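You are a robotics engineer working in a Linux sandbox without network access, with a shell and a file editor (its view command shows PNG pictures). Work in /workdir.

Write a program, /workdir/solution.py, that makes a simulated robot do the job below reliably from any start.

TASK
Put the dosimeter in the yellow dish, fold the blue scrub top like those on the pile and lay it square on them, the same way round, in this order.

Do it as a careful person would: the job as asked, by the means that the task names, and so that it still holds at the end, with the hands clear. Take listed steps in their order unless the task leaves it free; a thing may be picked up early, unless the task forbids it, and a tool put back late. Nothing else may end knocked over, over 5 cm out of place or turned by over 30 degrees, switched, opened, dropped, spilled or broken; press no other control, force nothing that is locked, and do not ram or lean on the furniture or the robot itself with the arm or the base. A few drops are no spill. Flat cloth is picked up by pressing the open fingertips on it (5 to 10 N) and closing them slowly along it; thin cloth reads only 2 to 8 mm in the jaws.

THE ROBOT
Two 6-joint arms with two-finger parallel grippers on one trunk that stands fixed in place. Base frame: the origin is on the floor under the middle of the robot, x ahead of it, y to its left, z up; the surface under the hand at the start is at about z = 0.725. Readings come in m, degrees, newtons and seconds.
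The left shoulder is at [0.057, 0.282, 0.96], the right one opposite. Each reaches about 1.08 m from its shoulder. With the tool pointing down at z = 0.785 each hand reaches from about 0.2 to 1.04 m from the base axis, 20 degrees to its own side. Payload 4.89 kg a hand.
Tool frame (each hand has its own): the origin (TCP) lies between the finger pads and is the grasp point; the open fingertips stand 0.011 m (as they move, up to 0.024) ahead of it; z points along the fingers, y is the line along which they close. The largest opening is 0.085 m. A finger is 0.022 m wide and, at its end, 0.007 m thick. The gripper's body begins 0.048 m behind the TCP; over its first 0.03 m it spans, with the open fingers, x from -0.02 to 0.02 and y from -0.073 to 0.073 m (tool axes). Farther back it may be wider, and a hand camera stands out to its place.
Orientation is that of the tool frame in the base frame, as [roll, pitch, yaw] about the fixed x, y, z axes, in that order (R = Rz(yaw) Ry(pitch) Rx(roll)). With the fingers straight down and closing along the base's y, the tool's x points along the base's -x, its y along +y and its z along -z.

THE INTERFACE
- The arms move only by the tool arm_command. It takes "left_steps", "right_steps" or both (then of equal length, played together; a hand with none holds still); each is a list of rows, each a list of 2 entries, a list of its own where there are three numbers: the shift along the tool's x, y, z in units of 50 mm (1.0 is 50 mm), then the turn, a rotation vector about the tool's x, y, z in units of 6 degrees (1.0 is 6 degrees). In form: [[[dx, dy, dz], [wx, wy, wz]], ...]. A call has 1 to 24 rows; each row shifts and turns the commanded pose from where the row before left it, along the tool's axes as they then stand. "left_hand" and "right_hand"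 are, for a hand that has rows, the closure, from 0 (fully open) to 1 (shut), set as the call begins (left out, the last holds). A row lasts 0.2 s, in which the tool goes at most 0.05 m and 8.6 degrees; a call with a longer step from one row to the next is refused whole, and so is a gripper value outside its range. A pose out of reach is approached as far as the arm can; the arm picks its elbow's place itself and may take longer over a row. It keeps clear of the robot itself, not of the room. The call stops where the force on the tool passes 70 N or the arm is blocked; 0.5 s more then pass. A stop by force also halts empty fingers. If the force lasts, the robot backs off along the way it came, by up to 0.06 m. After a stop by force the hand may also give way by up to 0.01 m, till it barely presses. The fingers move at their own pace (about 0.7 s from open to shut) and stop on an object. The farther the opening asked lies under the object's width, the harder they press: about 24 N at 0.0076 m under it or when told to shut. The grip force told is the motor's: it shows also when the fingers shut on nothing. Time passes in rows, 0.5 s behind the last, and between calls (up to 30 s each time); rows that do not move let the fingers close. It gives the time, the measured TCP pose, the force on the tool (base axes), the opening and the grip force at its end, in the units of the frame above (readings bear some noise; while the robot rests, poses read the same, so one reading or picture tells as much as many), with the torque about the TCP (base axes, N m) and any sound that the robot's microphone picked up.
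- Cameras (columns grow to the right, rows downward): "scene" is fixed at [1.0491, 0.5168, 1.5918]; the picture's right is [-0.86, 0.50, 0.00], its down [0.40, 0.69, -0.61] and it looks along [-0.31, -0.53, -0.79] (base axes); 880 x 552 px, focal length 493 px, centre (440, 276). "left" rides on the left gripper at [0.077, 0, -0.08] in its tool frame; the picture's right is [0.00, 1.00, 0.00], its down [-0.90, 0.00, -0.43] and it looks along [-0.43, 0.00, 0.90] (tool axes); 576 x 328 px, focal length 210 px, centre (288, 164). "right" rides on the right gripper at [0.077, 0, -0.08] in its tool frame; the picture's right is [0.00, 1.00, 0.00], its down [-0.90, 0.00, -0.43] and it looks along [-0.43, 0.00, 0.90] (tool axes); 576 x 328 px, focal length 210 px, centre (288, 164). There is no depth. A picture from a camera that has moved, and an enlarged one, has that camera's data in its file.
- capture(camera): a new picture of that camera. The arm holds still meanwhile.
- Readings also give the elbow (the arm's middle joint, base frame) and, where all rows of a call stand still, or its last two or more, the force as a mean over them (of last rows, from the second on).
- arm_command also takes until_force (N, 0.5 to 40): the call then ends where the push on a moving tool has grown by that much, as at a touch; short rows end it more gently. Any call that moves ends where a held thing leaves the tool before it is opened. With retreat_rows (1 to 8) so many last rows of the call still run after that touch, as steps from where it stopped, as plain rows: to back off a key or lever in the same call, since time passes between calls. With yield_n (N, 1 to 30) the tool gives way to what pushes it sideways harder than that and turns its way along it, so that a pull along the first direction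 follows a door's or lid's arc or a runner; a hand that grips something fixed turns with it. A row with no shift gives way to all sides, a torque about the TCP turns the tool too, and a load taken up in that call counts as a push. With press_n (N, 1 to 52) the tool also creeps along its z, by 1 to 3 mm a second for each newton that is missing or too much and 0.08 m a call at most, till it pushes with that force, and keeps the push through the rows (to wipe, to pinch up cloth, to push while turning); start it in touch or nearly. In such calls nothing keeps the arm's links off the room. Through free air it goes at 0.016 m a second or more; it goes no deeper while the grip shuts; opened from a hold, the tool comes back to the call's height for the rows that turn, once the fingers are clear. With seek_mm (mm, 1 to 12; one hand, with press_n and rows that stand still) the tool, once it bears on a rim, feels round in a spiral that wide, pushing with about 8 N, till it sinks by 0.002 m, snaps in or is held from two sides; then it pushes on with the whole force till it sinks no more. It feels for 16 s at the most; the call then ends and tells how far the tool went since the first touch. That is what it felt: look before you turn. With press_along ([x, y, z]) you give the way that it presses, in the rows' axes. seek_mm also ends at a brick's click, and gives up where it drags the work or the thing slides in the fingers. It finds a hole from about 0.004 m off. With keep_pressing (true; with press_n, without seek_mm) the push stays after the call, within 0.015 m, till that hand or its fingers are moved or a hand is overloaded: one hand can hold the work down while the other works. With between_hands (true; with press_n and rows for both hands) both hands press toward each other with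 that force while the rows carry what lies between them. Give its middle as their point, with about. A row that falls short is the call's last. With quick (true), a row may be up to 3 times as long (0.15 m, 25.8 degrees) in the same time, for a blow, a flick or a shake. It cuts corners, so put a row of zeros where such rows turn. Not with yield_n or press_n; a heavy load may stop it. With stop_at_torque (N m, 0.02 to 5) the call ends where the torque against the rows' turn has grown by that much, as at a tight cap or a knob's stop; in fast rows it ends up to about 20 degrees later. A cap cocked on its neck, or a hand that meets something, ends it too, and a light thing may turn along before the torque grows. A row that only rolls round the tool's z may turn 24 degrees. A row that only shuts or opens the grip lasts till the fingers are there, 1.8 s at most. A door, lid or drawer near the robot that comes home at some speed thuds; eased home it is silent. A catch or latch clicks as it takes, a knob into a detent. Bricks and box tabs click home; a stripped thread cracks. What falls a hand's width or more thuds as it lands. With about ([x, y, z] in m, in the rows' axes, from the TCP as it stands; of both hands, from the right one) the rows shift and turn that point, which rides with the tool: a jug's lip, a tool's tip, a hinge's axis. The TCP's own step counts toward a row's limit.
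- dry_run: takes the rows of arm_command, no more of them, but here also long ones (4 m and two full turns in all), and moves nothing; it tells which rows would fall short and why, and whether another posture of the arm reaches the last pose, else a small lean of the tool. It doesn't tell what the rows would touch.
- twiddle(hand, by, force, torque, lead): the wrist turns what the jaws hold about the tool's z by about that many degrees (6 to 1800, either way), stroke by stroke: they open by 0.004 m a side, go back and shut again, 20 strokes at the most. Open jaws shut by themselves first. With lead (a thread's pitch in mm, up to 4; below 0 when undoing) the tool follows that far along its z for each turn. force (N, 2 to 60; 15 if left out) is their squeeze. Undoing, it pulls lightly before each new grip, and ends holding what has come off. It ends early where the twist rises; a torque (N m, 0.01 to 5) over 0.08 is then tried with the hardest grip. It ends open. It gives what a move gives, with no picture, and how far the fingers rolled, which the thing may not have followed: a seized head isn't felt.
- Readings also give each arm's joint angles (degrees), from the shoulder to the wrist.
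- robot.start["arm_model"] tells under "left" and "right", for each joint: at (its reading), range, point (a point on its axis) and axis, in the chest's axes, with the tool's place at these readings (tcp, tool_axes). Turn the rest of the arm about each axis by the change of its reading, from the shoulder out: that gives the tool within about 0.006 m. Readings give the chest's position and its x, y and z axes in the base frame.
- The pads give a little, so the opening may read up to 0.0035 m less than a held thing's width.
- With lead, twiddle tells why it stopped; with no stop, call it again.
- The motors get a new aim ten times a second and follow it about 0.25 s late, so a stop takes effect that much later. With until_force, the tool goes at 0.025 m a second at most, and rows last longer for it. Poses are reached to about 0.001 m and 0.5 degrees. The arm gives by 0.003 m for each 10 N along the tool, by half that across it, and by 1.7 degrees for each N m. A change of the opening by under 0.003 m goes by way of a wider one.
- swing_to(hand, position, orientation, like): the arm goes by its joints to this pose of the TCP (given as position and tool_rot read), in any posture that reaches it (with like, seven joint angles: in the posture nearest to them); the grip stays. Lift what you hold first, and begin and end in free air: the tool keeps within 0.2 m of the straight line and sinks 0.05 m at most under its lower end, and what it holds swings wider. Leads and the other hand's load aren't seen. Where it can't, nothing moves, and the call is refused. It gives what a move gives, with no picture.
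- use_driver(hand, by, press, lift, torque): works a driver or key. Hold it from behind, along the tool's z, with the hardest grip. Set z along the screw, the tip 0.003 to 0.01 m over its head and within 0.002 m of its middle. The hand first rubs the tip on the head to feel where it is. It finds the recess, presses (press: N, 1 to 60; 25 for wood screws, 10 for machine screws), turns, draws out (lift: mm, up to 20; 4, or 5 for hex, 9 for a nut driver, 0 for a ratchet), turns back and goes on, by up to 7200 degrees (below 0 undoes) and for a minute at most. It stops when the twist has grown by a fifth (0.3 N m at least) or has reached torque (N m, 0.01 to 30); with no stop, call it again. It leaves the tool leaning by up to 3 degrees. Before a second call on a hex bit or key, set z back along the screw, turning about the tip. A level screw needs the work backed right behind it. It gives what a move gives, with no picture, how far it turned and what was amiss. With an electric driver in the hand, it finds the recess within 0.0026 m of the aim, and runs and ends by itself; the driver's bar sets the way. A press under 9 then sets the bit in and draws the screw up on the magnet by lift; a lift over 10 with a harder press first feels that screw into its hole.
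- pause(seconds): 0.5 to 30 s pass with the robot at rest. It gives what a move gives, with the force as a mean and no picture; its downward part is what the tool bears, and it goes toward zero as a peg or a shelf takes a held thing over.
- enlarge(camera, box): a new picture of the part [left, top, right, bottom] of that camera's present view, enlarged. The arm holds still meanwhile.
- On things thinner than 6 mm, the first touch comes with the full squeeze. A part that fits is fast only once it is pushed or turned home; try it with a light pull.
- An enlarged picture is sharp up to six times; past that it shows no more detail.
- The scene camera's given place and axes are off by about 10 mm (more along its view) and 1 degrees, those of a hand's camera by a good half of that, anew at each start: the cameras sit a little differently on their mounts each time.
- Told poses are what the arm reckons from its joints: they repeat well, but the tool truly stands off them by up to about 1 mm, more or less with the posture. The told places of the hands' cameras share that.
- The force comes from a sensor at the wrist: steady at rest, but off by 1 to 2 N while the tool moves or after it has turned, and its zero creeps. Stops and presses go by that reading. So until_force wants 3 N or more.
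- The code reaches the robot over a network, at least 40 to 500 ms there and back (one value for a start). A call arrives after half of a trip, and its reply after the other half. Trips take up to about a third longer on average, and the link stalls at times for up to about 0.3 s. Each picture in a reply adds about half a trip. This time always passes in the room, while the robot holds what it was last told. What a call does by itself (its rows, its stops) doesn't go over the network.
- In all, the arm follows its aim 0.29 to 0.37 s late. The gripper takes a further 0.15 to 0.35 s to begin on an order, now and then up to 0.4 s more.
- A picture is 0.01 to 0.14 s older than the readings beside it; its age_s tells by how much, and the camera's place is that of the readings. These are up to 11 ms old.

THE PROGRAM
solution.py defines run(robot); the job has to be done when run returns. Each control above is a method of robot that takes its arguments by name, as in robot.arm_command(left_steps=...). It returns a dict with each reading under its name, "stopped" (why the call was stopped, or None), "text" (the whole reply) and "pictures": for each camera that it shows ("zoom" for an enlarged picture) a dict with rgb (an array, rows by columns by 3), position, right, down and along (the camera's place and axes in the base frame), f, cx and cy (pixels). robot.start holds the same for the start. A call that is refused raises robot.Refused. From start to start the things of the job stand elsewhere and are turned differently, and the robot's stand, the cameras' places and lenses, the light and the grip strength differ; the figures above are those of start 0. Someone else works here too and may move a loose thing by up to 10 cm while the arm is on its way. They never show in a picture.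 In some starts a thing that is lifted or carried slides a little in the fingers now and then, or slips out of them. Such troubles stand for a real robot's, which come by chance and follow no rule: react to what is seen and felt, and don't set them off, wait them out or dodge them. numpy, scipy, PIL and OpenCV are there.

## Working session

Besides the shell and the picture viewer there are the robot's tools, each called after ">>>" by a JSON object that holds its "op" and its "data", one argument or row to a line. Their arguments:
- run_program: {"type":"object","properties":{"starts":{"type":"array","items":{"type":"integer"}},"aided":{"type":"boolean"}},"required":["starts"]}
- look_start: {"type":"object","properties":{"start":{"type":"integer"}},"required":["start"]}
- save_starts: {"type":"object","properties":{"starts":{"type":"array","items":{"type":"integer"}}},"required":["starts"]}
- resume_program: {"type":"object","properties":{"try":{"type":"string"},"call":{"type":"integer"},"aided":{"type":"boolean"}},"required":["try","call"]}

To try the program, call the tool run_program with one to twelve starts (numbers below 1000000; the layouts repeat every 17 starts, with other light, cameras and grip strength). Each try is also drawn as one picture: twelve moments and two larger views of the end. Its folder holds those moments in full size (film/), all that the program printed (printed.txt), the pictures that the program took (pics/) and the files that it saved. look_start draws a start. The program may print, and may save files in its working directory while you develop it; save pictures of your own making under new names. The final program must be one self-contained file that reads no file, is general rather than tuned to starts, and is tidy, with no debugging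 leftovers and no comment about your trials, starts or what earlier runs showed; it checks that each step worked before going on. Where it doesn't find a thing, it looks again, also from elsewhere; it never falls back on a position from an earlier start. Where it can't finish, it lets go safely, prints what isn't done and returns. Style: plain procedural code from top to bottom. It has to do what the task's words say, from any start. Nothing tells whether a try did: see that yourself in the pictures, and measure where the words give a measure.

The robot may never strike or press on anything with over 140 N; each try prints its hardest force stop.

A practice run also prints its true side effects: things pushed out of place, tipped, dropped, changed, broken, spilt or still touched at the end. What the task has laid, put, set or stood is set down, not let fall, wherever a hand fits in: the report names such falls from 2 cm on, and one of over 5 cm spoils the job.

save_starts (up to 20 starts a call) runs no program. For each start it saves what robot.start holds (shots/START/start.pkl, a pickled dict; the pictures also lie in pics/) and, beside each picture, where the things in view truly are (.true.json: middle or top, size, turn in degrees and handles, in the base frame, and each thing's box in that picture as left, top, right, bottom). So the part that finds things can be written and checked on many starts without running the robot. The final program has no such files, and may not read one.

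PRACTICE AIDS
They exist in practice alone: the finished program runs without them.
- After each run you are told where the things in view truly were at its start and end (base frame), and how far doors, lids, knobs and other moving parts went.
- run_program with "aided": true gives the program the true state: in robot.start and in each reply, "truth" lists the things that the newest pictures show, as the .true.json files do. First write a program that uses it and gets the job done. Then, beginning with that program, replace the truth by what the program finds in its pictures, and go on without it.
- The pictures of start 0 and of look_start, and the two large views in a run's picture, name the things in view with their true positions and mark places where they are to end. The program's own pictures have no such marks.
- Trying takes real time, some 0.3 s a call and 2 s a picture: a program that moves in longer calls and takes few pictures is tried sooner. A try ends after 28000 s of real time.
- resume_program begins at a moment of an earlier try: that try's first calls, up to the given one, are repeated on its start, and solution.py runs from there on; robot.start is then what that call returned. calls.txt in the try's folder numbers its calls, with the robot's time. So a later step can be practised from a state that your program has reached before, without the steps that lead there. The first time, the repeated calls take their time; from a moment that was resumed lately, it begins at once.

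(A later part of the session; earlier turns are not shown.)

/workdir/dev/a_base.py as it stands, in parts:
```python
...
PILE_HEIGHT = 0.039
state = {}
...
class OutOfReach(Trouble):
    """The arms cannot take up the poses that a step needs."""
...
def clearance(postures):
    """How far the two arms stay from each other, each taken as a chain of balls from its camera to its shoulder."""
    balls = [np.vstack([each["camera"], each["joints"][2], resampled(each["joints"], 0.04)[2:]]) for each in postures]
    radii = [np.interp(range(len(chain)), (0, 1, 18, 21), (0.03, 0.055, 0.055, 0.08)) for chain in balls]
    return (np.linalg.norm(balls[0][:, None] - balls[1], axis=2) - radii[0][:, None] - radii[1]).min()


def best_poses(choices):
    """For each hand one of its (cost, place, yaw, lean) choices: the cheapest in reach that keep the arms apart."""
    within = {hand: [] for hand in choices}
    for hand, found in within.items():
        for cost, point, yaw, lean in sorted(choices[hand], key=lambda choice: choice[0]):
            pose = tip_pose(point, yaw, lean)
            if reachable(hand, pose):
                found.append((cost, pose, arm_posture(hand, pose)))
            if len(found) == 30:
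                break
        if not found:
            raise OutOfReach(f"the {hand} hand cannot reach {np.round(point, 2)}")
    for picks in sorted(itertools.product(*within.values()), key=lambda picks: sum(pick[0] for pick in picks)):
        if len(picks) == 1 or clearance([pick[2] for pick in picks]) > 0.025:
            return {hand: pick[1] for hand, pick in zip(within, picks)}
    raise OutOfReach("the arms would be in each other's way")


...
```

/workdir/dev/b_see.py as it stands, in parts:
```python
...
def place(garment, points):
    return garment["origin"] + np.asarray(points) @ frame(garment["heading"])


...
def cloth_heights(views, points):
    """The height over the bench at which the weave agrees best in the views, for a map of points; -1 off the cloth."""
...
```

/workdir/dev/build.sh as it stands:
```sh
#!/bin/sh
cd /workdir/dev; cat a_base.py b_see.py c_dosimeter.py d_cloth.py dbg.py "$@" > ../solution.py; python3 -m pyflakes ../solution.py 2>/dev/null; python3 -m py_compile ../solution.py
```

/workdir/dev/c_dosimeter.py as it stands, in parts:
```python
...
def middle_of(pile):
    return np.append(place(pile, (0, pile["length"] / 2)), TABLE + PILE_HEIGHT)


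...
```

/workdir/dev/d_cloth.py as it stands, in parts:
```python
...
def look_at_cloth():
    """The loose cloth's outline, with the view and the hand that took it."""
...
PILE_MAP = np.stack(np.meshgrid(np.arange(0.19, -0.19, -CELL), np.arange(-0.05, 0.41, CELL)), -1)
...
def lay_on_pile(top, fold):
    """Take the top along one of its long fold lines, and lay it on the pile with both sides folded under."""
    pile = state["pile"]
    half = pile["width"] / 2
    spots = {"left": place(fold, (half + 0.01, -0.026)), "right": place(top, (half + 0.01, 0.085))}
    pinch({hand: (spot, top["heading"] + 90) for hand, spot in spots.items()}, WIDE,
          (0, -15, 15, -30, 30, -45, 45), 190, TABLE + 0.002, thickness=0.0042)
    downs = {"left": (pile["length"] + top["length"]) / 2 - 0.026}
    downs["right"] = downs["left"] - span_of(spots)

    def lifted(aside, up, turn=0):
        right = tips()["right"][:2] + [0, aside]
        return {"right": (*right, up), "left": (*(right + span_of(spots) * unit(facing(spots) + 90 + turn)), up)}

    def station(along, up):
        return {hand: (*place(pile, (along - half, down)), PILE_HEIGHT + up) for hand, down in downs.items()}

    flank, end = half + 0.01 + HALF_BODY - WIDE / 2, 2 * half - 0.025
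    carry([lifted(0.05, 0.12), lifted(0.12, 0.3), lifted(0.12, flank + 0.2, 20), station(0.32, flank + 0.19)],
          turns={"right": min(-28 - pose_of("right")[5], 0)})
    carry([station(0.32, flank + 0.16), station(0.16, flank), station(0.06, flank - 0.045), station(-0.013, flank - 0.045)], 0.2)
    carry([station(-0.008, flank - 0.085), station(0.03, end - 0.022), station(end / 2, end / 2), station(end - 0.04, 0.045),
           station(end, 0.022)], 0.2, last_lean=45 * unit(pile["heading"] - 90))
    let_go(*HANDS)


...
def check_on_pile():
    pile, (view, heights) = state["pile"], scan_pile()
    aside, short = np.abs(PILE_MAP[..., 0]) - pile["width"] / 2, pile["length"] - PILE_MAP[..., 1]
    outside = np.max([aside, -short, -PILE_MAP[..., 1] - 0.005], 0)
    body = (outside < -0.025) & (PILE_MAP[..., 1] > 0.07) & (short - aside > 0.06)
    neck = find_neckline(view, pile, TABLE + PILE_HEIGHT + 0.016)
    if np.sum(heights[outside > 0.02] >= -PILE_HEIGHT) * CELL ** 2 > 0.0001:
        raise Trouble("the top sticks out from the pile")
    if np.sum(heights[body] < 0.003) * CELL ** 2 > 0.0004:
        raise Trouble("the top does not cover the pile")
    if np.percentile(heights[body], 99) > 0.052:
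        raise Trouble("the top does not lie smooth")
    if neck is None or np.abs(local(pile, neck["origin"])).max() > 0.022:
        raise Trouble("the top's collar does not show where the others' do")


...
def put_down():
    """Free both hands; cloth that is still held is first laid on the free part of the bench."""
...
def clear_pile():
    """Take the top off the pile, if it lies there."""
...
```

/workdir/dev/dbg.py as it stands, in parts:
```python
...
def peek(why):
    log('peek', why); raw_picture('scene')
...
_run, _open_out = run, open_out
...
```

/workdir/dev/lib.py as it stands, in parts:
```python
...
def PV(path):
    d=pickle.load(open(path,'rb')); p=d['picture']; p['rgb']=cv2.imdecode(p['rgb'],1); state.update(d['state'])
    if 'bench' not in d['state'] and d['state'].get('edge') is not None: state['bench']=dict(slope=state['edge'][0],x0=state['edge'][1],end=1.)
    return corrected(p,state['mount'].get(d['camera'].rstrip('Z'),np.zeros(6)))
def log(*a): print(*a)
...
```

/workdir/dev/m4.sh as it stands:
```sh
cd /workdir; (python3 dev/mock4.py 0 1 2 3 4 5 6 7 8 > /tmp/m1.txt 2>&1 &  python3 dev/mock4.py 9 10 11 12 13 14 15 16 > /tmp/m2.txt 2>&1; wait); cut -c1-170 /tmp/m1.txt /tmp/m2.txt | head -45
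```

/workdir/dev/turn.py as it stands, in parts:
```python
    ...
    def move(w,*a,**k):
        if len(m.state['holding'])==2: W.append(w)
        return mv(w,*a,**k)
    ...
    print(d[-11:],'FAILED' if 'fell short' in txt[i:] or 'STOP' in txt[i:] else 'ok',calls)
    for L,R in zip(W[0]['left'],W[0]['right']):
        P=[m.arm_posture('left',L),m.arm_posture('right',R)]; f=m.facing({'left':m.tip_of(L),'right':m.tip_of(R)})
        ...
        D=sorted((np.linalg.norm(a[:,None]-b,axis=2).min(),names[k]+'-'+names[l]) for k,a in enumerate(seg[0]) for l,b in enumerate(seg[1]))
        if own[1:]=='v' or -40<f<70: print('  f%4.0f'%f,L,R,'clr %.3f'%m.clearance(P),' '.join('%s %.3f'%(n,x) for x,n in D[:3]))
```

```bash
cd /workdir; sed -i "s/if len(m.state\['holding'\])==2: W.append(w)/if len(m.state['holding'])==2 and isinstance(w.get('left'),list): W.append(w)/" dev/turn.py; python3 dev/turn.py nv runs/015_start24 runs/015_start30 runs/015_start26 2>&1 | cut -c1-200; python3 dev/turn.py n runs/014_start38 runs/013_start22 runs/013_start33 2>&1 | cut -c1-200
```

```text
015_start24 FAILED ['24r 4.5s', '20r 5.1s', '21r 6.7s']
  f -87 [   0.93    0.13    0.87    5.7    -1.88 -165.38] [ 0.66  0.12  0.87  0.    0.   -5.04] clr 0.043 link-link 0.153 link-tool 0.153 off-link 0.153
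  f -87 [   0.93    0.17    0.96   11.53   -3.34 -165.38] [ 0.66  0.15  0.96  4.36  4.12 -9.69] clr 0.042 link-tool 0.152 off-tool 0.152 link-link 0.156
  f -87 [   0.93    0.2     1.05   11.64   -2.91 -165.38] [  0.66   0.19   1.05   4.23   4.25 -14.34] clr 0.038 link-tool 0.148 off-tool 0.148 link-link 0.153
  f -77 [   0.92    0.25    1.17   23.54   -4.67 -155.38] [ 0.66  0.18  1.17 12.69 12.77 -8.99] clr 0.057 link-tool 0.166 off-tool 0.166 link-link 0.196
  f -67 [   0.9     0.3     1.29   29.68   -4.39 -145.38] [ 0.66  0.18  1.29 21.17 21.25 -3.64] clr 0.086 link-tool 0.196 off-tool 0.196 link-cam 0.236
  f -41 [   0.87    0.28    1.29   29.54   -5.24 -119.73] [ 0.7   0.06  1.3  19.09 14.54 17.35] clr 0.155 link-tool 0.265 off-tool 0.265 tool-tool 0.266
  f -16 [  0.82   0.24   1.3   23.33  -5.61 -94.09] [ 0.75 -0.03  1.3  20.93 11.75 43.  ] clr 0.190 tool-tool 0.278 link-tool 0.329 off-tool 0.333
  f  10 [  0.77   0.17   1.31  16.98  -5.97 -68.44] [ 0.81 -0.1   1.31 27.65 11.64 68.65] clr 0.190 tool-tool 0.278 tool-link 0.343 link-tool 0.344
  f  36 [  0.72   0.08   1.31  15.98  -8.29 -42.79] [ 0.87 -0.15  1.31 34.13 11.46 94.3 ] clr 0.174 tool-tool 0.271 tool-link 0.301 tool-off 0.304
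  f  61 [  0.68  -0.03   1.32  19.37 -14.17 -17.14] [  0.91  -0.17   1.31  40.32  11.78 119.95] clr 0.107 tool-link 0.215 tool-off 0.215 tool-tool 0.240
  f  87 [  0.66  -0.15   1.32  26.02 -24.88   8.51] [  0.93  -0.18   1.32  40.51  11.1  145.59] clr 0.029 tool-link 0.134 tool-off 0.134 cam-link 0.184
015_start30 FAILED ['24r 4.1s', '24r 5.6s', '22r 5.8s']
  f -92 [   0.93    0.13    0.87    5.7    -1.88 -165.94] [ 0.68  0.14  0.87  4.45  4.02 -5.51] clr 0.043 link-tool 0.152 off-tool 0.152 link-link 0.154
  f -92 [   0.93    0.17    0.96    5.76   -1.67 -165.94] [  0.68   0.17   0.96   4.33   4.15 -10.07] clr 0.041 link-tool 0.150 off-tool 0.150 link-link 0.152
  f -92 [   0.93    0.2     1.05   11.64   -2.91 -165.94] [  0.68   0.21   1.05   8.42   8.55 -14.63] clr 0.034 link-tool 0.144 off-tool 0.144 link-link 0.152
  f -82 [   0.92    0.25    1.17   23.53   -4.72 -155.94] [ 0.67  0.2   1.17 16.82 17.12 -9.19] clr 0.046 link-tool 0.156 off-tool 0.156 link-link 0.192
  f -72 [   0.91    0.29    1.29   35.59   -5.42 -145.94] [ 0.67  0.2   1.29 25.26 25.65 -3.76] clr 0.058 link-tool 0.167 off-tool 0.167 link-cam 0.204
  f -45 [   0.88    0.27    1.29   29.52   -5.32 -119.15] [ 0.7   0.08  1.3  23.59 18.53 18.48] clr 0.140 tool-tool 0.248 link-tool 0.250 off-tool 0.250
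  f -18 [  0.83   0.24   1.3   23.34  -5.6  -92.35] [ 0.75 -0.01  1.3  20.69 12.17 45.27] clr 0.171 tool-tool 0.259 link-tool 0.309 off-tool 0.313
  f   9 [  0.77   0.17   1.31  17.    -5.91 -65.56] [ 0.81 -0.09  1.31 27.39 12.24 72.07] clr 0.172 tool-tool 0.259 tool-link 0.327 link-tool 0.328
  f  36 [  0.72   0.08   1.31  16.03  -8.19 -38.76] [ 0.86 -0.13  1.31 33.87 12.21 98.87] clr 0.157 tool-tool 0.253 tool-link 0.288 tool-off 0.294
  f  62 [  0.68  -0.03   1.32  19.47 -14.04 -11.97] [  0.9   -0.15   1.31  40.05  12.66 125.66] clr 0.097 tool-link 0.206 tool-off 0.206 tool-tool 0.223
  f  89 [  0.66  -0.15   1.32  30.59 -28.78  14.83] [  0.91  -0.17   1.32  40.25  11.99 152.46] clr 0.025 tool-link 0.130 tool-off 0.130 cam-link 0.171
015_start26 ok ['24r 7.6s', '24r 6.2s', '2r 1.7s']
  f -92 [   0.93    0.13    0.87    5.7    -1.88 -165.35] [ 0.67  0.14  0.87  0.    0.   -5.01] clr 0.030 link-link 0.140 link-tool 0.140 off-link 0.140
  f -92 [   0.93    0.17    0.96   11.53   -3.34 -165.35] [ 0.67  0.18  0.96  4.3   4.18 -9.67] clr 0.025 link-tool 0.135 off-tool 0.135 link-link 0.140
  f -92 [   0.93    0.2     1.05   11.64   -2.91 -165.35] [  0.67   0.21   1.05   8.36   8.61 -14.33] clr 0.042 link-tool 0.152 off-tool 0.152 link-link 0.160
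  f -82 [   0.92    0.25    1.17   23.54   -4.69 -155.35] [ 0.67  0.21  1.17 12.53 12.93 -8.99] clr 0.036 link-tool 0.145 off-tool 0.145 link-link 0.175
  f -72 [   0.91    0.29    1.29   35.61   -5.3  -145.35] [ 0.66  0.2   1.29 25.09 25.82 -3.65] clr 0.060 link-tool 0.169 off-tool 0.169 link-cam 0.210
  f -46 [   0.9     0.28    1.3    29.6    -4.87 -119.13] [ 0.71  0.09  1.3  23.61 18.51 17.91] clr 0.140 link-tool 0.250 off-tool 0.250 tool-tool 0.256
  f -20 [  0.87   0.25   1.3   29.37  -6.11 -92.92] [ 0.78 -0.    1.3  25.93 15.09 44.13] clr 0.186 tool-tool 0.269 link-tool 0.320 off-tool 0.322
  f   6 [  0.82   0.2    1.31  23.04  -6.71 -66.7 ] [ 0.85 -0.07  1.31 32.94 14.52 70.34] clr 0.188 tool-tool 0.271 link-tool 0.349 tool-link 0.350
  f  32 [  0.78   0.12   1.31  22.13  -9.29 -40.48] [ 0.92 -0.11  1.31 45.23 16.08 96.56] clr 0.175 tool-tool 0.264 tool-link 0.313 tool-off 0.322
  f  59 [  0.76   0.01   1.32  25.91 -15.13 -14.27] [  0.97  -0.13   1.31  51.55  16.09 122.77] clr 0.123 tool-link 0.222 tool-off 0.222 tool-tool 0.224
  f  85 [  0.75  -0.1    1.32  33.51 -25.32  11.95] [  1.01  -0.14   1.31  63.3   18.68 148.99] clr 0.041 tool-link 0.105 tool-off 0.105 tool-tool 0.141
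014_start38 ok ['24r 6.3s', '24r 6.5s', '6r 1.9s']
  f -23 [  0.83   0.4    1.3   17.99  -0.54 -94.74] [ 0.73  0.16  1.3  31.77 27.47 46.94] clr 0.188 tool-tool 0.260 link-tool 0.298 off-tool 0.298
  f   5 [  0.76   0.36   1.31  11.95  -1.06 -67.12] [ 0.78  0.1   1.31 34.05 24.59 74.56] clr 0.183 tool-tool 0.259 link-tool 0.337 off-tool 0.338
  f  32 [  0.7    0.29   1.31   5.88  -1.19 -39.5 ] [  0.83   0.07   1.31  40.47  25.81 102.18] clr 0.159 tool-tool 0.253 tool-link 0.321 link-tool 0.325
  f  60 [  0.66   0.2    1.32   0.     0.   -11.88] [  0.86   0.06   1.31  46.23  27.9  129.8 ] clr 0.110 tool-tool 0.219 tool-link 0.238 tool-off 0.257
013_start22 ok ['24r 6.7s', '24r 5.9s', '11r 3.3s']
  f -22 [  0.9    0.28   1.3   35.49  -6.04 -90.69] [ 0.81  0.04  1.3  30.63 18.92 46.79] clr 0.169 tool-tool 0.250 link-tool 0.302 off-tool 0.303
  f   5 [  0.85   0.24   1.31  29.28  -6.55 -63.14] [ 0.87 -0.01  1.3  42.85 21.63 74.34] clr 0.179 tool-tool 0.254 cam-tool 0.343 tool-cam 0.349
  f  33 [  0.81   0.18   1.31  22.86  -7.3  -35.59] [  0.93  -0.03   1.3   49.41  21.78 101.89] clr 0.161 tool-tool 0.247 tool-link 0.310 tool-cam 0.327
  f  60 [ 0.78  0.1   1.32 21.88 -9.86 -8.04] [  0.98  -0.04   1.31  60.93  25.36 129.44] clr 0.115 tool-tool 0.205 tool-link 0.227 tool-off 0.231
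013_start33 ok ['24r 6.5s', '24r 5.7s', '5r 1.8s']
  f -31 [  0.85   0.42   1.3   24.     0.1  -99.2 ] [ 0.72  0.21  1.3  34.92 32.93 42.72] clr 0.161 tool-tool 0.246 link-tool 0.270 off-tool 0.270
  f  -6 [  0.81   0.4    1.3   17.99  -0.58 -73.69] [ 0.78  0.15  1.3  37.7  29.71 68.22] clr 0.183 tool-tool 0.252 link-tool 0.322 off-tool 0.322
  f  20 [  0.76   0.35   1.31  11.93  -1.27 -48.19] [ 0.83  0.11  1.3  44.6  30.45 93.73] clr 0.170 tool-tool 0.248 cam-tool 0.335 tool-cam 0.343
  f  45 [  0.72   0.27   1.31   5.86  -1.3  -22.68] [  0.88   0.09   1.3   50.91  31.76 119.24] clr 0.138 tool-tool 0.236 tool-link 0.293 cam-tool 0.305
```

```bash
cd /workdir; python3 - <<'EOF'
s=open('dev/turn.py').read()
s=s.replace("for L,R in zip(W[0]['left'],W[0]['right']):","for L,R in (zip(W[0]['left'],W[0]['right']) if own[1:]!='l' else zip(sum([w['left'] for w in W[1:]],[]),sum([w['right'] for w in W[1:]],[]))):").replace("if own[1:]=='v' or","if own[1:] or")
open('dev/turn.py','w').write(s)
EOF
python3 dev/turn.py nl runs/015_start30 runs/015_start26 2>&1 | cut -c1-200
```

```text
015_start30 FAILED ['24r 4.1s', '24r 5.6s', '22r 5.8s']
  f  89 [  0.66  -0.15   1.29  30.59 -28.78  14.83] [  0.91  -0.17   1.29  40.25  11.99 152.46] clr 0.025 tool-link 0.130 tool-off 0.130 cam-link 0.171
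  f  89 [  0.67  -0.23   1.21  20.45 -21.95  14.83] [  0.92  -0.24   1.21  23.51   4.84 152.46] clr 0.043 tool-link 0.154 tool-off 0.154 cam-fore 0.193
  f  89 [  0.67  -0.31   1.13  19.15 -23.09  14.83] [  0.92  -0.32   1.13  17.88   2.03 152.46] clr 0.058 tool-link 0.167 tool-off 0.167 cam-fore 0.187
  f  89 [  0.66  -0.41   1.08  28.28 -38.79  14.83] [  0.92  -0.42   1.09  18.    -0.03 152.46] clr 0.055 link-elb 0.189 link-upper 0.189 tool-elb 0.194
  f  86 [  0.65  -0.46   1.08  36.93 -54.7   11.59] [  0.91  -0.49   1.09  11.96  -1.04 149.21] clr 0.027 link-elb 0.161 link-upper 0.161 tool-elb 0.161
  f  88 [  0.66  -0.46   1.04  36.93 -54.7   13.78] [  0.92  -0.49   1.05  11.96  -0.97 151.41] clr 0.050 link-elb 0.184 link-upper 0.184 tool-elb 0.184
  f  89 [  0.66  -0.43   1.01  27.61 -39.26  14.83] [  0.92  -0.45   1.02  11.99  -0.44 152.46] clr 0.048 link-elb 0.181 link-upper 0.181 tool-elb 0.181
  f  89 [  0.67  -0.34   0.91  14.91 -18.8   14.83] [  0.92  -0.36   0.91   5.98   0.45 152.46] clr 0.050 link-elb 0.184 link-upper 0.184 off-elb 0.184
  f  89 [  0.67  -0.26   0.83  -0.3  -22.5   14.83] [  0.93  -0.26   0.83  -0.3  -22.5  152.46] clr 0.045 link-link 0.155 link-off 0.155 tool-link 0.155
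  f  89 [  0.67  -0.21   0.8   -0.6  -45.    14.83] [  0.92  -0.22   0.81   6.71 -35.48 152.46] clr 0.032 tool-link 0.141 tool-off 0.141 link-link 0.143
  f  89 [  0.67  -0.21   0.8   -0.6  -45.    14.83] [  0.92  -0.22   0.81   6.71 -35.48 152.46] clr 0.032 tool-link 0.141 tool-off 0.141 link-link 0.143
  f  89 [  0.67  -0.21   0.8   -0.6  -45.    14.83] [  0.92  -0.22   0.81   6.71 -35.48 152.46] clr 0.032 tool-link 0.141 tool-off 0.141 link-link 0.143
  f  89 [  0.67  -0.21   0.8   -0.6  -45.    14.83] [  0.92  -0.22   0.81   6.71 -35.48 152.46] clr 0.032 tool-link 0.141 tool-off 0.141 link-link 0.143
  f  89 [  0.67  -0.21   0.8   -0.6  -45.    14.83] [  0.92  -0.22   0.81   6.71 -35.48 152.46] clr 0.032 tool-link 0.141 tool-off 0.141 link-link 0.143
  f  89 [  0.67  -0.2    0.82  -0.6  -45.    14.83] [  0.92  -0.2    0.82   6.71 -35.48 152.46] clr 0.033 tool-link 0.142 tool-off 0.142 link-link 0.143
  f  88 [  0.67  -0.18   0.83  -0.6  -45.    14.83] [  0.92  -0.19   0.84   6.71 -35.48 152.46] clr 0.034 tool-link 0.143 tool-off 0.143 link-link 0.144
  f  84 [  0.66  -0.17   0.93  -0.6  -45.    14.83] [  0.9   -0.2    0.94   6.71 -35.48 152.46] clr 0.036 tool-link 0.146 tool-off 0.146 link-link 0.149
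015_start26 ok ['24r 7.6s', '24r 6.2s', '2r 1.7s']
  f  85 [  0.75  -0.1    1.29  28.72 -21.7   11.95] [  1.01  -0.14   1.29  57.55  16.98 148.99] clr 0.029 tool-link 0.106 tool-off 0.106 cam-link 0.153
  f  85 [  0.75  -0.18   1.21  31.57 -27.7   11.95] [  1.    -0.22   1.21  41.07   8.79 148.99] clr 0.028 tool-link 0.133 tool-off 0.133 cam-link 0.179
  f  85 [  0.74  -0.26   1.13  25.43 -25.48  11.95] [  1.    -0.3    1.13  29.74   3.93 148.99] clr 0.043 tool-link 0.153 tool-off 0.153 cam-fore 0.205
  f  85 [  0.73  -0.36   1.08  31.32 -36.38  11.95] [  0.99  -0.39   1.09  23.99   0.66 148.99] clr 0.050 link-elb 0.184 link-upper 0.184 off-elb 0.184
  f  82 [  0.72  -0.41   1.08  40.84 -51.85   9.18] [  0.98  -0.47   1.09  23.97  -1.18 146.22] clr 0.054 link-elb 0.187 link-upper 0.187 tool-elb 0.187
  f  84 [  0.72  -0.42   1.04  40.85 -51.84  11.14] [  0.99  -0.46   1.05  17.98  -0.8  148.18] clr 0.031 link-elb 0.165 link-upper 0.165 tool-elb 0.165
  f  85 [  0.73  -0.39   1.01  30.58 -37.    11.95] [  0.99  -0.42   1.02  18.    -0.07 148.99] clr 0.037 link-elb 0.170 link-upper 0.170 off-elb 0.177
  f  85 [  0.74  -0.3    0.91  16.52 -17.41  11.95] [  1.    -0.33   0.91  17.91   1.75 148.99] clr 0.057 tool-link 0.167 tool-off 0.167 link-link 0.192
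  f  85 [  0.76  -0.21   0.83  -1.99 -22.41  11.95] [  1.01  -0.24   0.83  17.04   0.78 148.99] clr 0.032 tool-link 0.141 tool-off 0.141 link-link 0.156
  f  85 [  0.76  -0.16   0.8   -3.99 -44.82  11.95] [  1.01  -0.2    0.81  21.37 -11.34 148.99] clr 0.044 tool-link 0.153 tool-off 0.153 link-link 0.184
  f  85 [  0.76  -0.16   0.8   -3.99 -44.82  11.95] [  1.01  -0.2    0.81  21.37 -11.34 148.99] clr 0.044 tool-link 0.153 tool-off 0.153 link-link 0.184
  f  85 [  0.76  -0.16   0.8   -3.99 -44.82  11.95] [  1.01  -0.2    0.81  21.37 -11.34 148.99] clr 0.044 tool-link 0.153 tool-off 0.153 link-link 0.184
  f  85 [  0.76  -0.16   0.8   -3.99 -44.82  11.95] [  1.01  -0.2    0.81  21.37 -11.34 148.99] clr 0.044 tool-link 0.153 tool-off 0.153 link-link 0.184
  f  85 [  0.76  -0.16   0.8   -3.99 -44.82  11.95] [  1.01  -0.2    0.81  21.37 -11.34 148.99] clr 0.044 tool-link 0.153 tool-off 0.153 link-link 0.184
  f  82 [  0.76  -0.15   0.82  -3.99 -44.82  11.95] [  1.    -0.19   0.83  21.37 -11.34 148.99] clr 0.050 tool-link 0.159 tool-off 0.159 link-link 0.192
  f  80 [  0.76  -0.13   0.83  -3.99 -44.82  11.95] [  1.    -0.19   0.85  21.37 -11.34 148.99] clr 0.057 tool-link 0.167 tool-off 0.167 cam-link 0.194
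  f  76 [  0.75  -0.12   0.93  -3.99 -44.82  11.95] [  0.98  -0.19   0.95  21.37 -11.34 148.99] clr 0.066 tool-link 0.176 tool-off 0.176 cam-link 0.198
```

```bash
cd /workdir/dev; cat > sub.py <<'EOF'
def sub(path, old, new):
    path='/workdir/dev/'+path
    s=open(path).read(); assert s.count(old)==1,(path,old,s.count(old)); open(path,'w').write(s.replace(old,new))
EOF
python3 - <<'EOF'
from sub import sub
sub('a_base.py','''    for picks in sorted(itertools.product(*within.values()), key=lambda picks: sum(pick[0] for pick in picks)):
        if len(picks) == 1 or clearance([pick[2] for pick in picks]) > 0.025:
            return {hand: pick[1] for hand, pick in zip(within, picks)}
    raise OutOfReach("the arms would be in each other's way")
''','''    allowed = []
    for picks in sorted(itertools.product(*within.values()), key=lambda picks: sum(pick[0] for pick in picks)):
        room = clearance([pick[2] for pick in picks]) if len(picks) == 2 else np.inf
        if room > 0.025:
            allowed.append((room, {hand: pick[1] for hand, pick in zip(within, picks)}))
        if room > 0.036 or len(allowed) == 6:
            break
    if not allowed:
        raise OutOfReach("the arms would be in each other's way")
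    return max(allowed, key=lambda each: each[0])[1]
''')
sub('d_cloth.py','(outside < -0.025)','(outside < -0.019)')
EOF
cd ..; sh dev/build.sh; python3 dev/turn.py nv runs/015_start30 | cut -c1-200;  python3 dev/turn.py nl runs/015_start30 | head -11| cut -c1-200; cat dev/hm.py; cat dev/lib.py
```

```text
015_start30 FAILED ['24r 4.1s', '24r 5.6s', '22r 5.8s']
  f -92 [   0.93    0.13    0.87    5.7    -1.88 -165.94] [ 0.68  0.14  0.87  4.45  4.02 -5.51] clr 0.043 link-tool 0.152 off-tool 0.152 link-link 0.154
  f -92 [   0.93    0.17    0.96    5.76   -1.67 -165.94] [  0.68   0.17   0.96   4.33   4.15 -10.07] clr 0.041 link-tool 0.150 off-tool 0.150 link-link 0.152
  f -92 [   0.93    0.2     1.05   11.64   -2.91 -165.94] [  0.67   0.2    1.05  12.63  12.83 -14.63] clr 0.055 link-tool 0.164 off-tool 0.164 link-link 0.176
  f -82 [   0.92    0.25    1.17   23.53   -4.72 -155.94] [ 0.67  0.2   1.17 16.82 17.12 -9.19] clr 0.046 link-tool 0.156 off-tool 0.156 link-link 0.192
  f -72 [   0.91    0.29    1.29   35.59   -5.42 -145.94] [ 0.67  0.2   1.29 25.26 25.65 -3.76] clr 0.058 link-tool 0.167 off-tool 0.167 link-cam 0.204
  f -45 [   0.88    0.27    1.29   29.52   -5.32 -119.15] [ 0.7   0.08  1.3  23.59 18.53 18.48] clr 0.140 tool-tool 0.248 link-tool 0.250 off-tool 0.250
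  f -18 [  0.83   0.24   1.3   23.34  -5.6  -92.35] [ 0.75 -0.01  1.3  20.69 12.17 45.27] clr 0.171 tool-tool 0.259 link-tool 0.309 off-tool 0.313
  f   9 [  0.77   0.17   1.31  17.    -5.91 -65.56] [ 0.81 -0.09  1.31 27.39 12.24 72.07] clr 0.172 tool-tool 0.259 tool-link 0.327 link-tool 0.328
  f  36 [  0.72   0.08   1.31  16.03  -8.19 -38.76] [ 0.86 -0.13  1.31 33.87 12.21 98.87] clr 0.157 tool-tool 0.253 tool-link 0.288 tool-off 0.294
  f  62 [  0.68  -0.03   1.32  19.47 -14.04 -11.97] [  0.9   -0.15   1.31  40.05  12.66 125.66] clr 0.097 tool-link 0.206 tool-off 0.206 tool-tool 0.223
  f  89 [  0.67  -0.15   1.32  21.85 -20.56  14.83] [  0.92  -0.18   1.31  29.74  45.07 152.46] clr 0.119 tool-link 0.208 tool-off 0.208 tool-tool 0.233
015_start30 FAILED ['24r 4.1s', '24r 5.6s', '22r 5.8s']
  f  89 [  0.67  -0.15   1.29  21.85 -20.56  14.83] [  0.92  -0.18   1.28  26.44  40.06 152.46] clr 0.112 tool-link 0.211 tool-off 0.211 tool-tool 0.236
  f  89 [  0.67  -0.23   1.21  20.45 -21.95  14.83] [  0.92  -0.24   1.21  23.51   4.84 152.46] clr 0.043 tool-link 0.154 tool-off 0.154 cam-fore 0.193
  f  89 [  0.67  -0.31   1.13  19.15 -23.09  14.83] [  0.92  -0.32   1.13  17.88   2.03 152.46] clr 0.058 tool-link 0.167 tool-off 0.167 cam-fore 0.187
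  f  89 [  0.66  -0.41   1.08  28.28 -38.79  14.83] [  0.92  -0.42   1.09  18.    -0.03 152.46] clr 0.055 link-elb 0.189 link-upper 0.189 tool-elb 0.194
  f  86 [  0.65  -0.46   1.08  36.93 -54.7   11.59] [  0.91  -0.49   1.09  17.93  -1.55 149.21] clr 0.060 link-elb 0.194 link-upper 0.194 tool-elb 0.194
  f  88 [  0.66  -0.46   1.04  36.93 -54.7   13.78] [  0.92  -0.49   1.05  11.96  -0.97 151.41] clr 0.050 link-elb 0.184 link-upper 0.184 tool-elb 0.184
  f  89 [  0.66  -0.43   1.01  27.61 -39.26  14.83] [  0.92  -0.45   1.02  11.99  -0.44 152.46] clr 0.048 link-elb 0.181 link-upper 0.181 tool-elb 0.181
  f  89 [  0.67  -0.34   0.91  14.91 -18.8   14.83] [  0.92  -0.36   0.91   5.98   0.45 152.46] clr 0.050 link-elb 0.184 link-upper 0.184 off-elb 0.184
  f  89 [  0.67  -0.26   0.83  -0.3  -22.5   14.83] [  0.93  -0.26   0.83  -0.3  -22.5  152.46] clr 0.045 link-link 0.155 link-off 0.155 tool-link 0.155
  f  89 [  0.67  -0.21   0.8    7.67 -53.69  14.83] [  0.92  -0.21   0.81  11.12 -42.4  152.46] clr 0.045 tool-link 0.155 tool-off 0.155 link-link 0.161
"""hm.py cols rundir...: every final check: picture from above and height map, with measures"""
exec(open('/workdir/dev/lib.py').read())
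import re
np.set_printoptions(precision=1,suppress=True,linewidth=200)
def sharp(im):
    g=cv2.GaussianBlur(im.astype('f4'),(0,0),0.8); return np.clip(g+1.2*(g-cv2.GaussianBlur(g,(0,0),5)),0,255).astype('u1')
ims=[]; K=1.5
for d in sys.argv[2:]:
  txt=open(d+'/log.txt').read()
  for m in re.finditer('<< lay_on_pile',txt):
    seg=txt[m.end():]; ns=re.findall(r'pic(\d+) rightZ',seg)[:3]
    views=[PV(d+'/v%03d_rightZ.pkl'%int(n)) for n in ns]; pile=state['pile']; H=cloth_heights(views,place(pile,PILE_MAP))
    res=re.search(r'TROUBLE (.*)|<< check_on_pile|\Z',seg)[0][-25:]
    im=cv2.applyColorMap(np.clip((H-.02)/.08*255,0,255).astype('u1'),cv2.COLORMAP_TURBO)[...,::-1]*(H>=0)[...,None]
    rgb=sample(views[0],views[0]['rgb'],place(pile,cv2.resize(PILE_MAP,None,fx=K,fy=K)),TABLE+.052); rgb=sharp(np.clip(rgb*205/np.percentile(rgb,85),0,255))
    px=lambda q:np.round(np.column_stack([.19-q[:,0],q[:,1]+.05])*500*K).astype('i4')
    on=H>PILE_HEIGHT+.003; on[:70]=H[:70]>=0; A,Dn=PILE_MAP[...,0],PILE_MAP[...,1]; w=pile['width']/2; t=''
    try:
        rows=[55,120,185]; neck=find_neckline(views[0],pile,TABLE+.055)
        t='L%s R%s near%s neck%s top%.1f'%(np.array([A[r][on[r]].max()-w for r in rows])*100,np.array([-A[r][on[r]].min()-w for r in rows])*100,np.array([Dn[:,c][on[:,c]].max()-pile['length'] for c in (45,95,145)])*100,neck and local(pile,neck['origin'])*100,100*np.percentile(H[60:195,35:155],99)-3.9)
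    except ValueError: pass
    tr=state.get('truth',{}).get('blue scrub top')
    if tr: q=local(pile,np.array(tr['corners'])[:,:2]); t+=' TRUE out%s z%.3f'%((np.abs(q[:,0])-w)*100,tr['top_z'])
    print(d[5:],t,res)
    for k,x in enumerate((rgb,cv2.resize(np.ascontiguousarray(im),None,fx=K,fy=K))):
        cv2.polylines(x,[px(local(pile,corners(pile)))],True,(255,255,255) if k else (0,255,0),1); cv2.putText(x,res if k else d[5:],(3,12),0,.45,(255,0,0),1); ims.append(x)
        if tr:
            for c in px(q): cv2.circle(x,tuple(c),2,(255,0,255),-1)
tile(ims,int(sys.argv[1]))
import sys,glob,os; sys.path.insert(0,'/workdir/dev')
from vis import *
for _f in sorted(glob.glob('/workdir/dev/[a-d]_*.py')): exec(compile(open(_f).read(),_f,'exec'))
def V(path,mount=np.zeros(6)): return corrected(load(path),mount)
def top_image(v,z=TABLE,gain=1.4):
    im=np.clip(sample(v,v['rgb'],GRID,z)*gain,0,255).astype('u1'); return im
def draw(im,pts,col,closed=False): cv2.polylines(im,[to_cells(pts)],closed,col,1)
def draw_top(im,top,col=(255,0,0)):
    draw(im,place(top,np.vstack([HALF_TOP,HALF_TOP[::-1]*[-1,1]])),col)
def crop(im,y,half=0.55,text=''):
    c=int((y-GRID[0,0,1])/CELL); n=int(half/CELL); im=np.pad(im,((0,0),(n,n),(0,0)))[:400,c:c+2*n][::-1,::-1].copy()
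    for i,t in enumerate(text.split('\n')): cv2.putText(im,t,(3,12+13*i),0,.42,(255,0,0),1)
    return im
def tile(ims,cols,out='/workdir/pics/s.png'):
    ims=list(ims)
    while len(ims)%cols: ims.append(ims[0]*0)
    save(out,np.vstack([np.hstack(ims[i:i+cols]) for i in range(0,len(ims),cols)]))
def PV(path):
    d=pickle.load(open(path,'rb')); p=d['picture']; p['rgb']=cv2.imdecode(p['rgb'],1); state.update(d['state'])
    if 'bench' not in d['state'] and d['state'].get('edge') is not None: state['bench']=dict(slope=state['edge'][0],x0=state['edge'][1],end=1.)
    return corrected(p,state['mount'].get(d['camera'].rstrip('Z'),np.zeros(6)))
def log(*a): print(*a)
def pile_side(): return max(corners(state["pile"])[:, 1].max(), min(-0.06,state['bench']['end']-.82))
```

```bash
cd /workdir; cat > dev/chk.py <<'EOF'
"""chk.py rundirs: replay check_on_pile on stored views"""
exec(open('/workdir/dev/lib.py').read())
import re
for d in sys.argv[1:]:
  txt=open(d+'/log.txt').read()
  for m in re.finditer('<< lay_on_pile',txt):
    ns=re.findall(r'pic(\d+) rightZ',txt[m.end():])[:3]
    views=[PV(d+'/v%03d_rightZ.pkl'%int(n)) for n in ns]; pile=state['pile']; H=cloth_heights(views,place(pile,PILE_MAP))-PILE_HEIGHT
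    scan_pile=lambda:(views[0],H)
    aside, short = np.abs(PILE_MAP[..., 0]) - pile["width"] / 2, pile["length"] - PILE_MAP[..., 1]
    outside = np.max([aside, -short, -PILE_MAP[..., 1] - 0.005], 0)
    t=['%.3f:%.0f'%(b,np.sum(H[(outside < -b) & (PILE_MAP[..., 1] > 0.07) & (short - aside > 0.06)]<.003)*.04) for b in (.025,.022,.019,.016)]
    u=['%.3f:%.1f'%(b,np.sum(H[outside>b]>=-PILE_HEIGHT)*.04) for b in (.012,.015,.02)]
    try: check_on_pile(); r='ok'
    except Trouble as e: r=e
    print(d,t,u,r)
EOF
python3 dev/chk.py runs/014_start38 runs/014_start26 runs/015_start26 runs/015_start19; python3 dev/hm.py 4 runs/014_start38 runs/014_start26 runs/015_start26 runs/015_start19
```

```text
runs/014_start38 ['0.025:0', '0.022:0', '0.019:0', '0.016:0'] ['0.012:4.6', '0.015:0.6', '0.020:0.0'] ok
runs/014_start26 ['0.025:0', '0.022:0', '0.019:0', '0.016:0'] ['0.012:16.3', '0.015:8.5', '0.020:2.7'] the top sticks out from the pile
runs/015_start26 ['0.025:0', '0.022:0', '0.019:0', '0.016:0'] ['0.012:0.0', '0.015:0.0', '0.020:0.0'] ok
runs/015_start19 ['0.025:0', '0.022:1', '0.019:2', '0.016:5'] ['0.012:0.0', '0.015:0.0', '0.020:0.0'] ok
014_start38 L[ 0.4  0.4 -0.6] R[ 1.2  0.8 -1.4] near[-1.4 -1.  -1.6] neck[-0.1 -0.3] top4.5 TRUE out[ 1.2  0.6 -0.7 -1.6] z0.811 
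014_start26 L[-0.5  0.3  0.1] R[ 1.7  1.9 -0.9] near[-1.1 -1.1 -1.9] neck[-0.9  0.5] top5.5 TRUE out[ 1.6  0.1 -1.1  1.6] z0.826 
015_start26 L[0.7 0.7 0.1] R[-0.5 -0.9 -1.7] near[-0.4 -0.4 -0.8] neck[-0.1 -0.5] top4.5 TRUE out[-1.3  1.  -1.  -3.1] z0.815 << check_on_pile
015_start19 L[-0.4 -0.2 -0.6] R[-0.6 -1.  -1.8] near[-0.8 -1.6 -3. ] neck[ 0.5 -1.5] top4.1 TRUE out[-2.6 -1.7  1.  -1.4] z0.805 << check_on_pile
```

```bash
cd /workdir; sh dev/m4.sh | grep -B1 -E "FAIL|UNREACH"; cut -c1-170 /tmp/m1.txt | head -5
```

```text
== layout 0 xe 0.61 ps -0.06 open 89/3.1 S0 33/1.1 [0.41 168]S180 35/0.8 [0.38 176]T 11/0.5 push 3/0.0 lay 56/1.5 clear 28/0.4 back 0/0.0 down 7/0.0 
== layout 1 xe 0.61 ps -0.06 open 89/2.5 S0 33/0.9 [0.41 168]S180 35/0.6 [0.38 176]T 11/0.3 push 3/0.0 lay 57/1.2 clear 28/0.3 back 0/0.0 down 7/0.0 
== layout 2 xe 0.56 ps 0.05 open 91/2.1 S0 34/0.8 [0.40 168]S180 35/0.5 [0.38 173]T 11/0.3 push 3/0.0 lay 56/1.2 clear 28/0.4 back 0/0.0 down 7/0.0 
== layout 3 xe 0.56 ps -0.06 open 88/1.9 S0 33/0.7 [0.43 178]S180 35/0.7 [0.39 180]T 11/0.3 push 2/0.0 lay 57/1.3 clear 28/0.3 back 0/0.0 down 7/0.0 
== layout 4 xe 0.56 ps 0.05 open 90/2.0 S0 34/0.8 [0.40 168]S180 35/0.5 [0.38 174]T 11/0.3 push 3/0.0 lay 56/1.0 clear 28/0.5 back 0/0.0 down 7/0.0 
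```

View /workdir/pics/s.png

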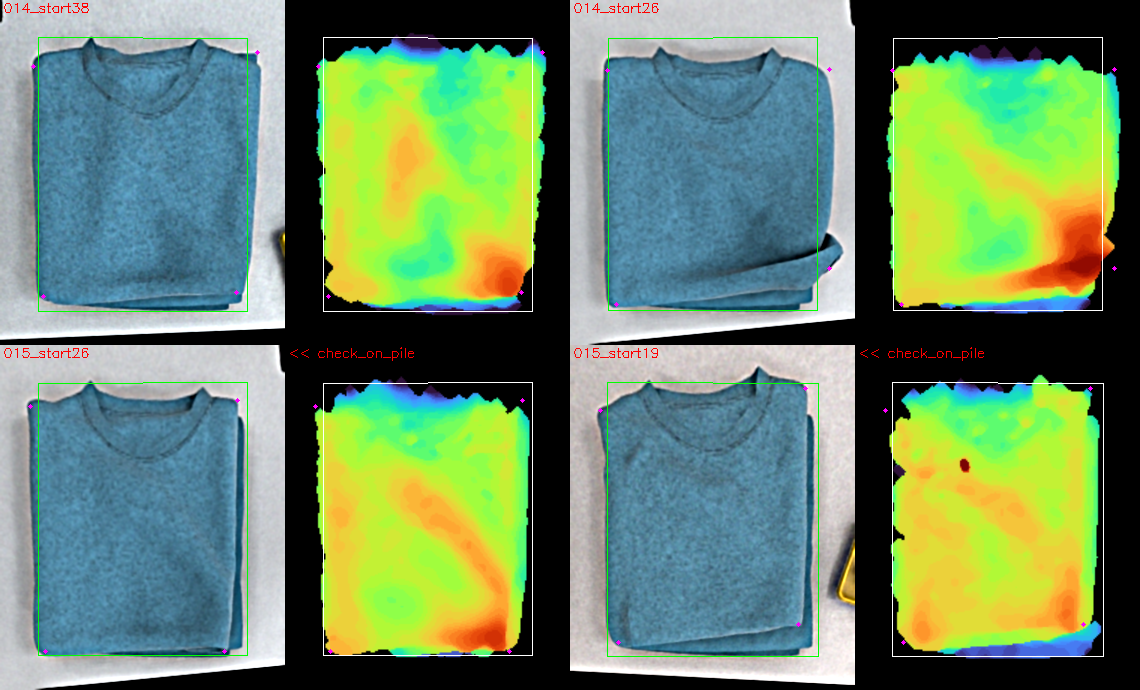

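```bash
cd /workdir; for d in runs/01[3-5]_*; do grep -h "<< measure_folded" $d/log.txt | sed -E "s/.*'length': ([0-9.]+).*'width': ([0-9.]+).*/$(basename $d) \1 \2/"; done; grep -h "^FOLDED" runs/013_start17/solution.py runs/014_start26/solution.py runs/015_start26/solution.py; grep -h "<< find_pile" runs/015_*/log.txt | sed -E "s/.*'width': ([0-9.]+).*'length': ([0-9.]+).*/\1 \2/" | tr '\n' ';'; tail -5 runs/015_start26/log.txt | cut -c1-300; ls runs/015_start26 | grep -v pkl
```

```text
014_start26 0.362 0.492
014_start38 0.361 0.495
015_start19 0.362 0.493
015_start24 0.384 0.494
015_start26 0.374 0.498
015_start30 0.364 0.495
FOLDED = 0.355
FOLDED, HEM_TO_FOLD = 0.37, 0.285
FOLDED, HEM_TO_FOLD = 0.37, 0.281
0.278 0.365;0.28 0.362;0.28 0.364;0.277 0.353;0.279 0.362;0.279 0.362;0.278 0.363;0.277 0.362;0.279 0.364;0.279 0.363;0.279 0.364;0.28 0.366;0.279 0.364;0.284 0.362;0.28 0.363;0.28 0.364;0.278 0.364;0.277 0.363;0.277 0.364;0.279 0.363;[ 351.2  2572] call151 5r 2.1s l [0.42, 0.421, 1.084, 0, 0, 0] F[0.0, -0.3, -0.1] g0.0605  
[ 353.3  2574] call152 5r 2.1s r [0.42, -0.42, 1.086, 0, 0, 0] F[0.3, -2.7, 2.9] g0.0599  
[ 353.3  2574] << put_down None
[ 353.3  2574] peek end
[ 353.3  2576] pic153 scene ([[1.027, -0.288, 0.766], [1.042, -0.343, 0.766], [0.956, -0.212, 0.765], [0.949, -0.335, 0.773]], [1.075, -0.324, 0.766], 0.27, 0.815)
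calls.txt
film
film.png
log.txt
pics
printed.txt
solution.py
```

```bash
cd /workdir/dev; python3 - <<'EOF'
from sub import sub
sub('d_cloth.py','(outside < -0.019)','(outside < -0.017)')
sub('d_cloth.py','CELL ** 2 > 0.0004','CELL ** 2 > 0.0003')
sub('d_cloth.py','top["length"]) / 2 - 0.026}','top["length"]) / 2 - 0.023}')
EOF
cat > x3.py <<'EOF'
def run(robot):
    try:
        _run(robot); peek('end')
        if '<< check_on_pile' in open('log.txt').read():
            if middle_of(state['pile'])[1] < -0.4:
                log('<< lay_on_pile again'); check_on_pile()
            else:
                clear_pile(); put_down(); look_at_cloth(); scan_pile(); peek('cleared')
    except Exception:
        log(traceback.format_exc())
        print(traceback.format_exc()[-100:])
EOF
cd ..; python3 dev/chk.py runs/015_start26 runs/015_start19; sh dev/build.sh x3.py; python3 dev/mock2.py 4 2>&1 | tail -5 | cut -c1-200
```

```text
runs/015_start26 ['0.025:0', '0.022:0', '0.019:0', '0.016:0'] ['0.012:0.0', '0.015:0.0', '0.020:0.0'] ok
runs/015_start19 ['0.025:0', '0.022:1', '0.019:2', '0.016:5'] ['0.012:0.0', '0.015:0.0', '0.020:0.0'] the top does not cover the pile
Folding anew, since the right hand cannot reach [0.83 0.33 0.72].
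Folding anew, since the right hand cannot reach [0.83 0.33 0.72].
Folding anew, since the right hand cannot reach [0.83 0.33 0.72].
The scrub top does not lie neatly folded on the pile: the right hand cannot reach [0.83 0.33 0.72].
 t 630.2000000000003
```

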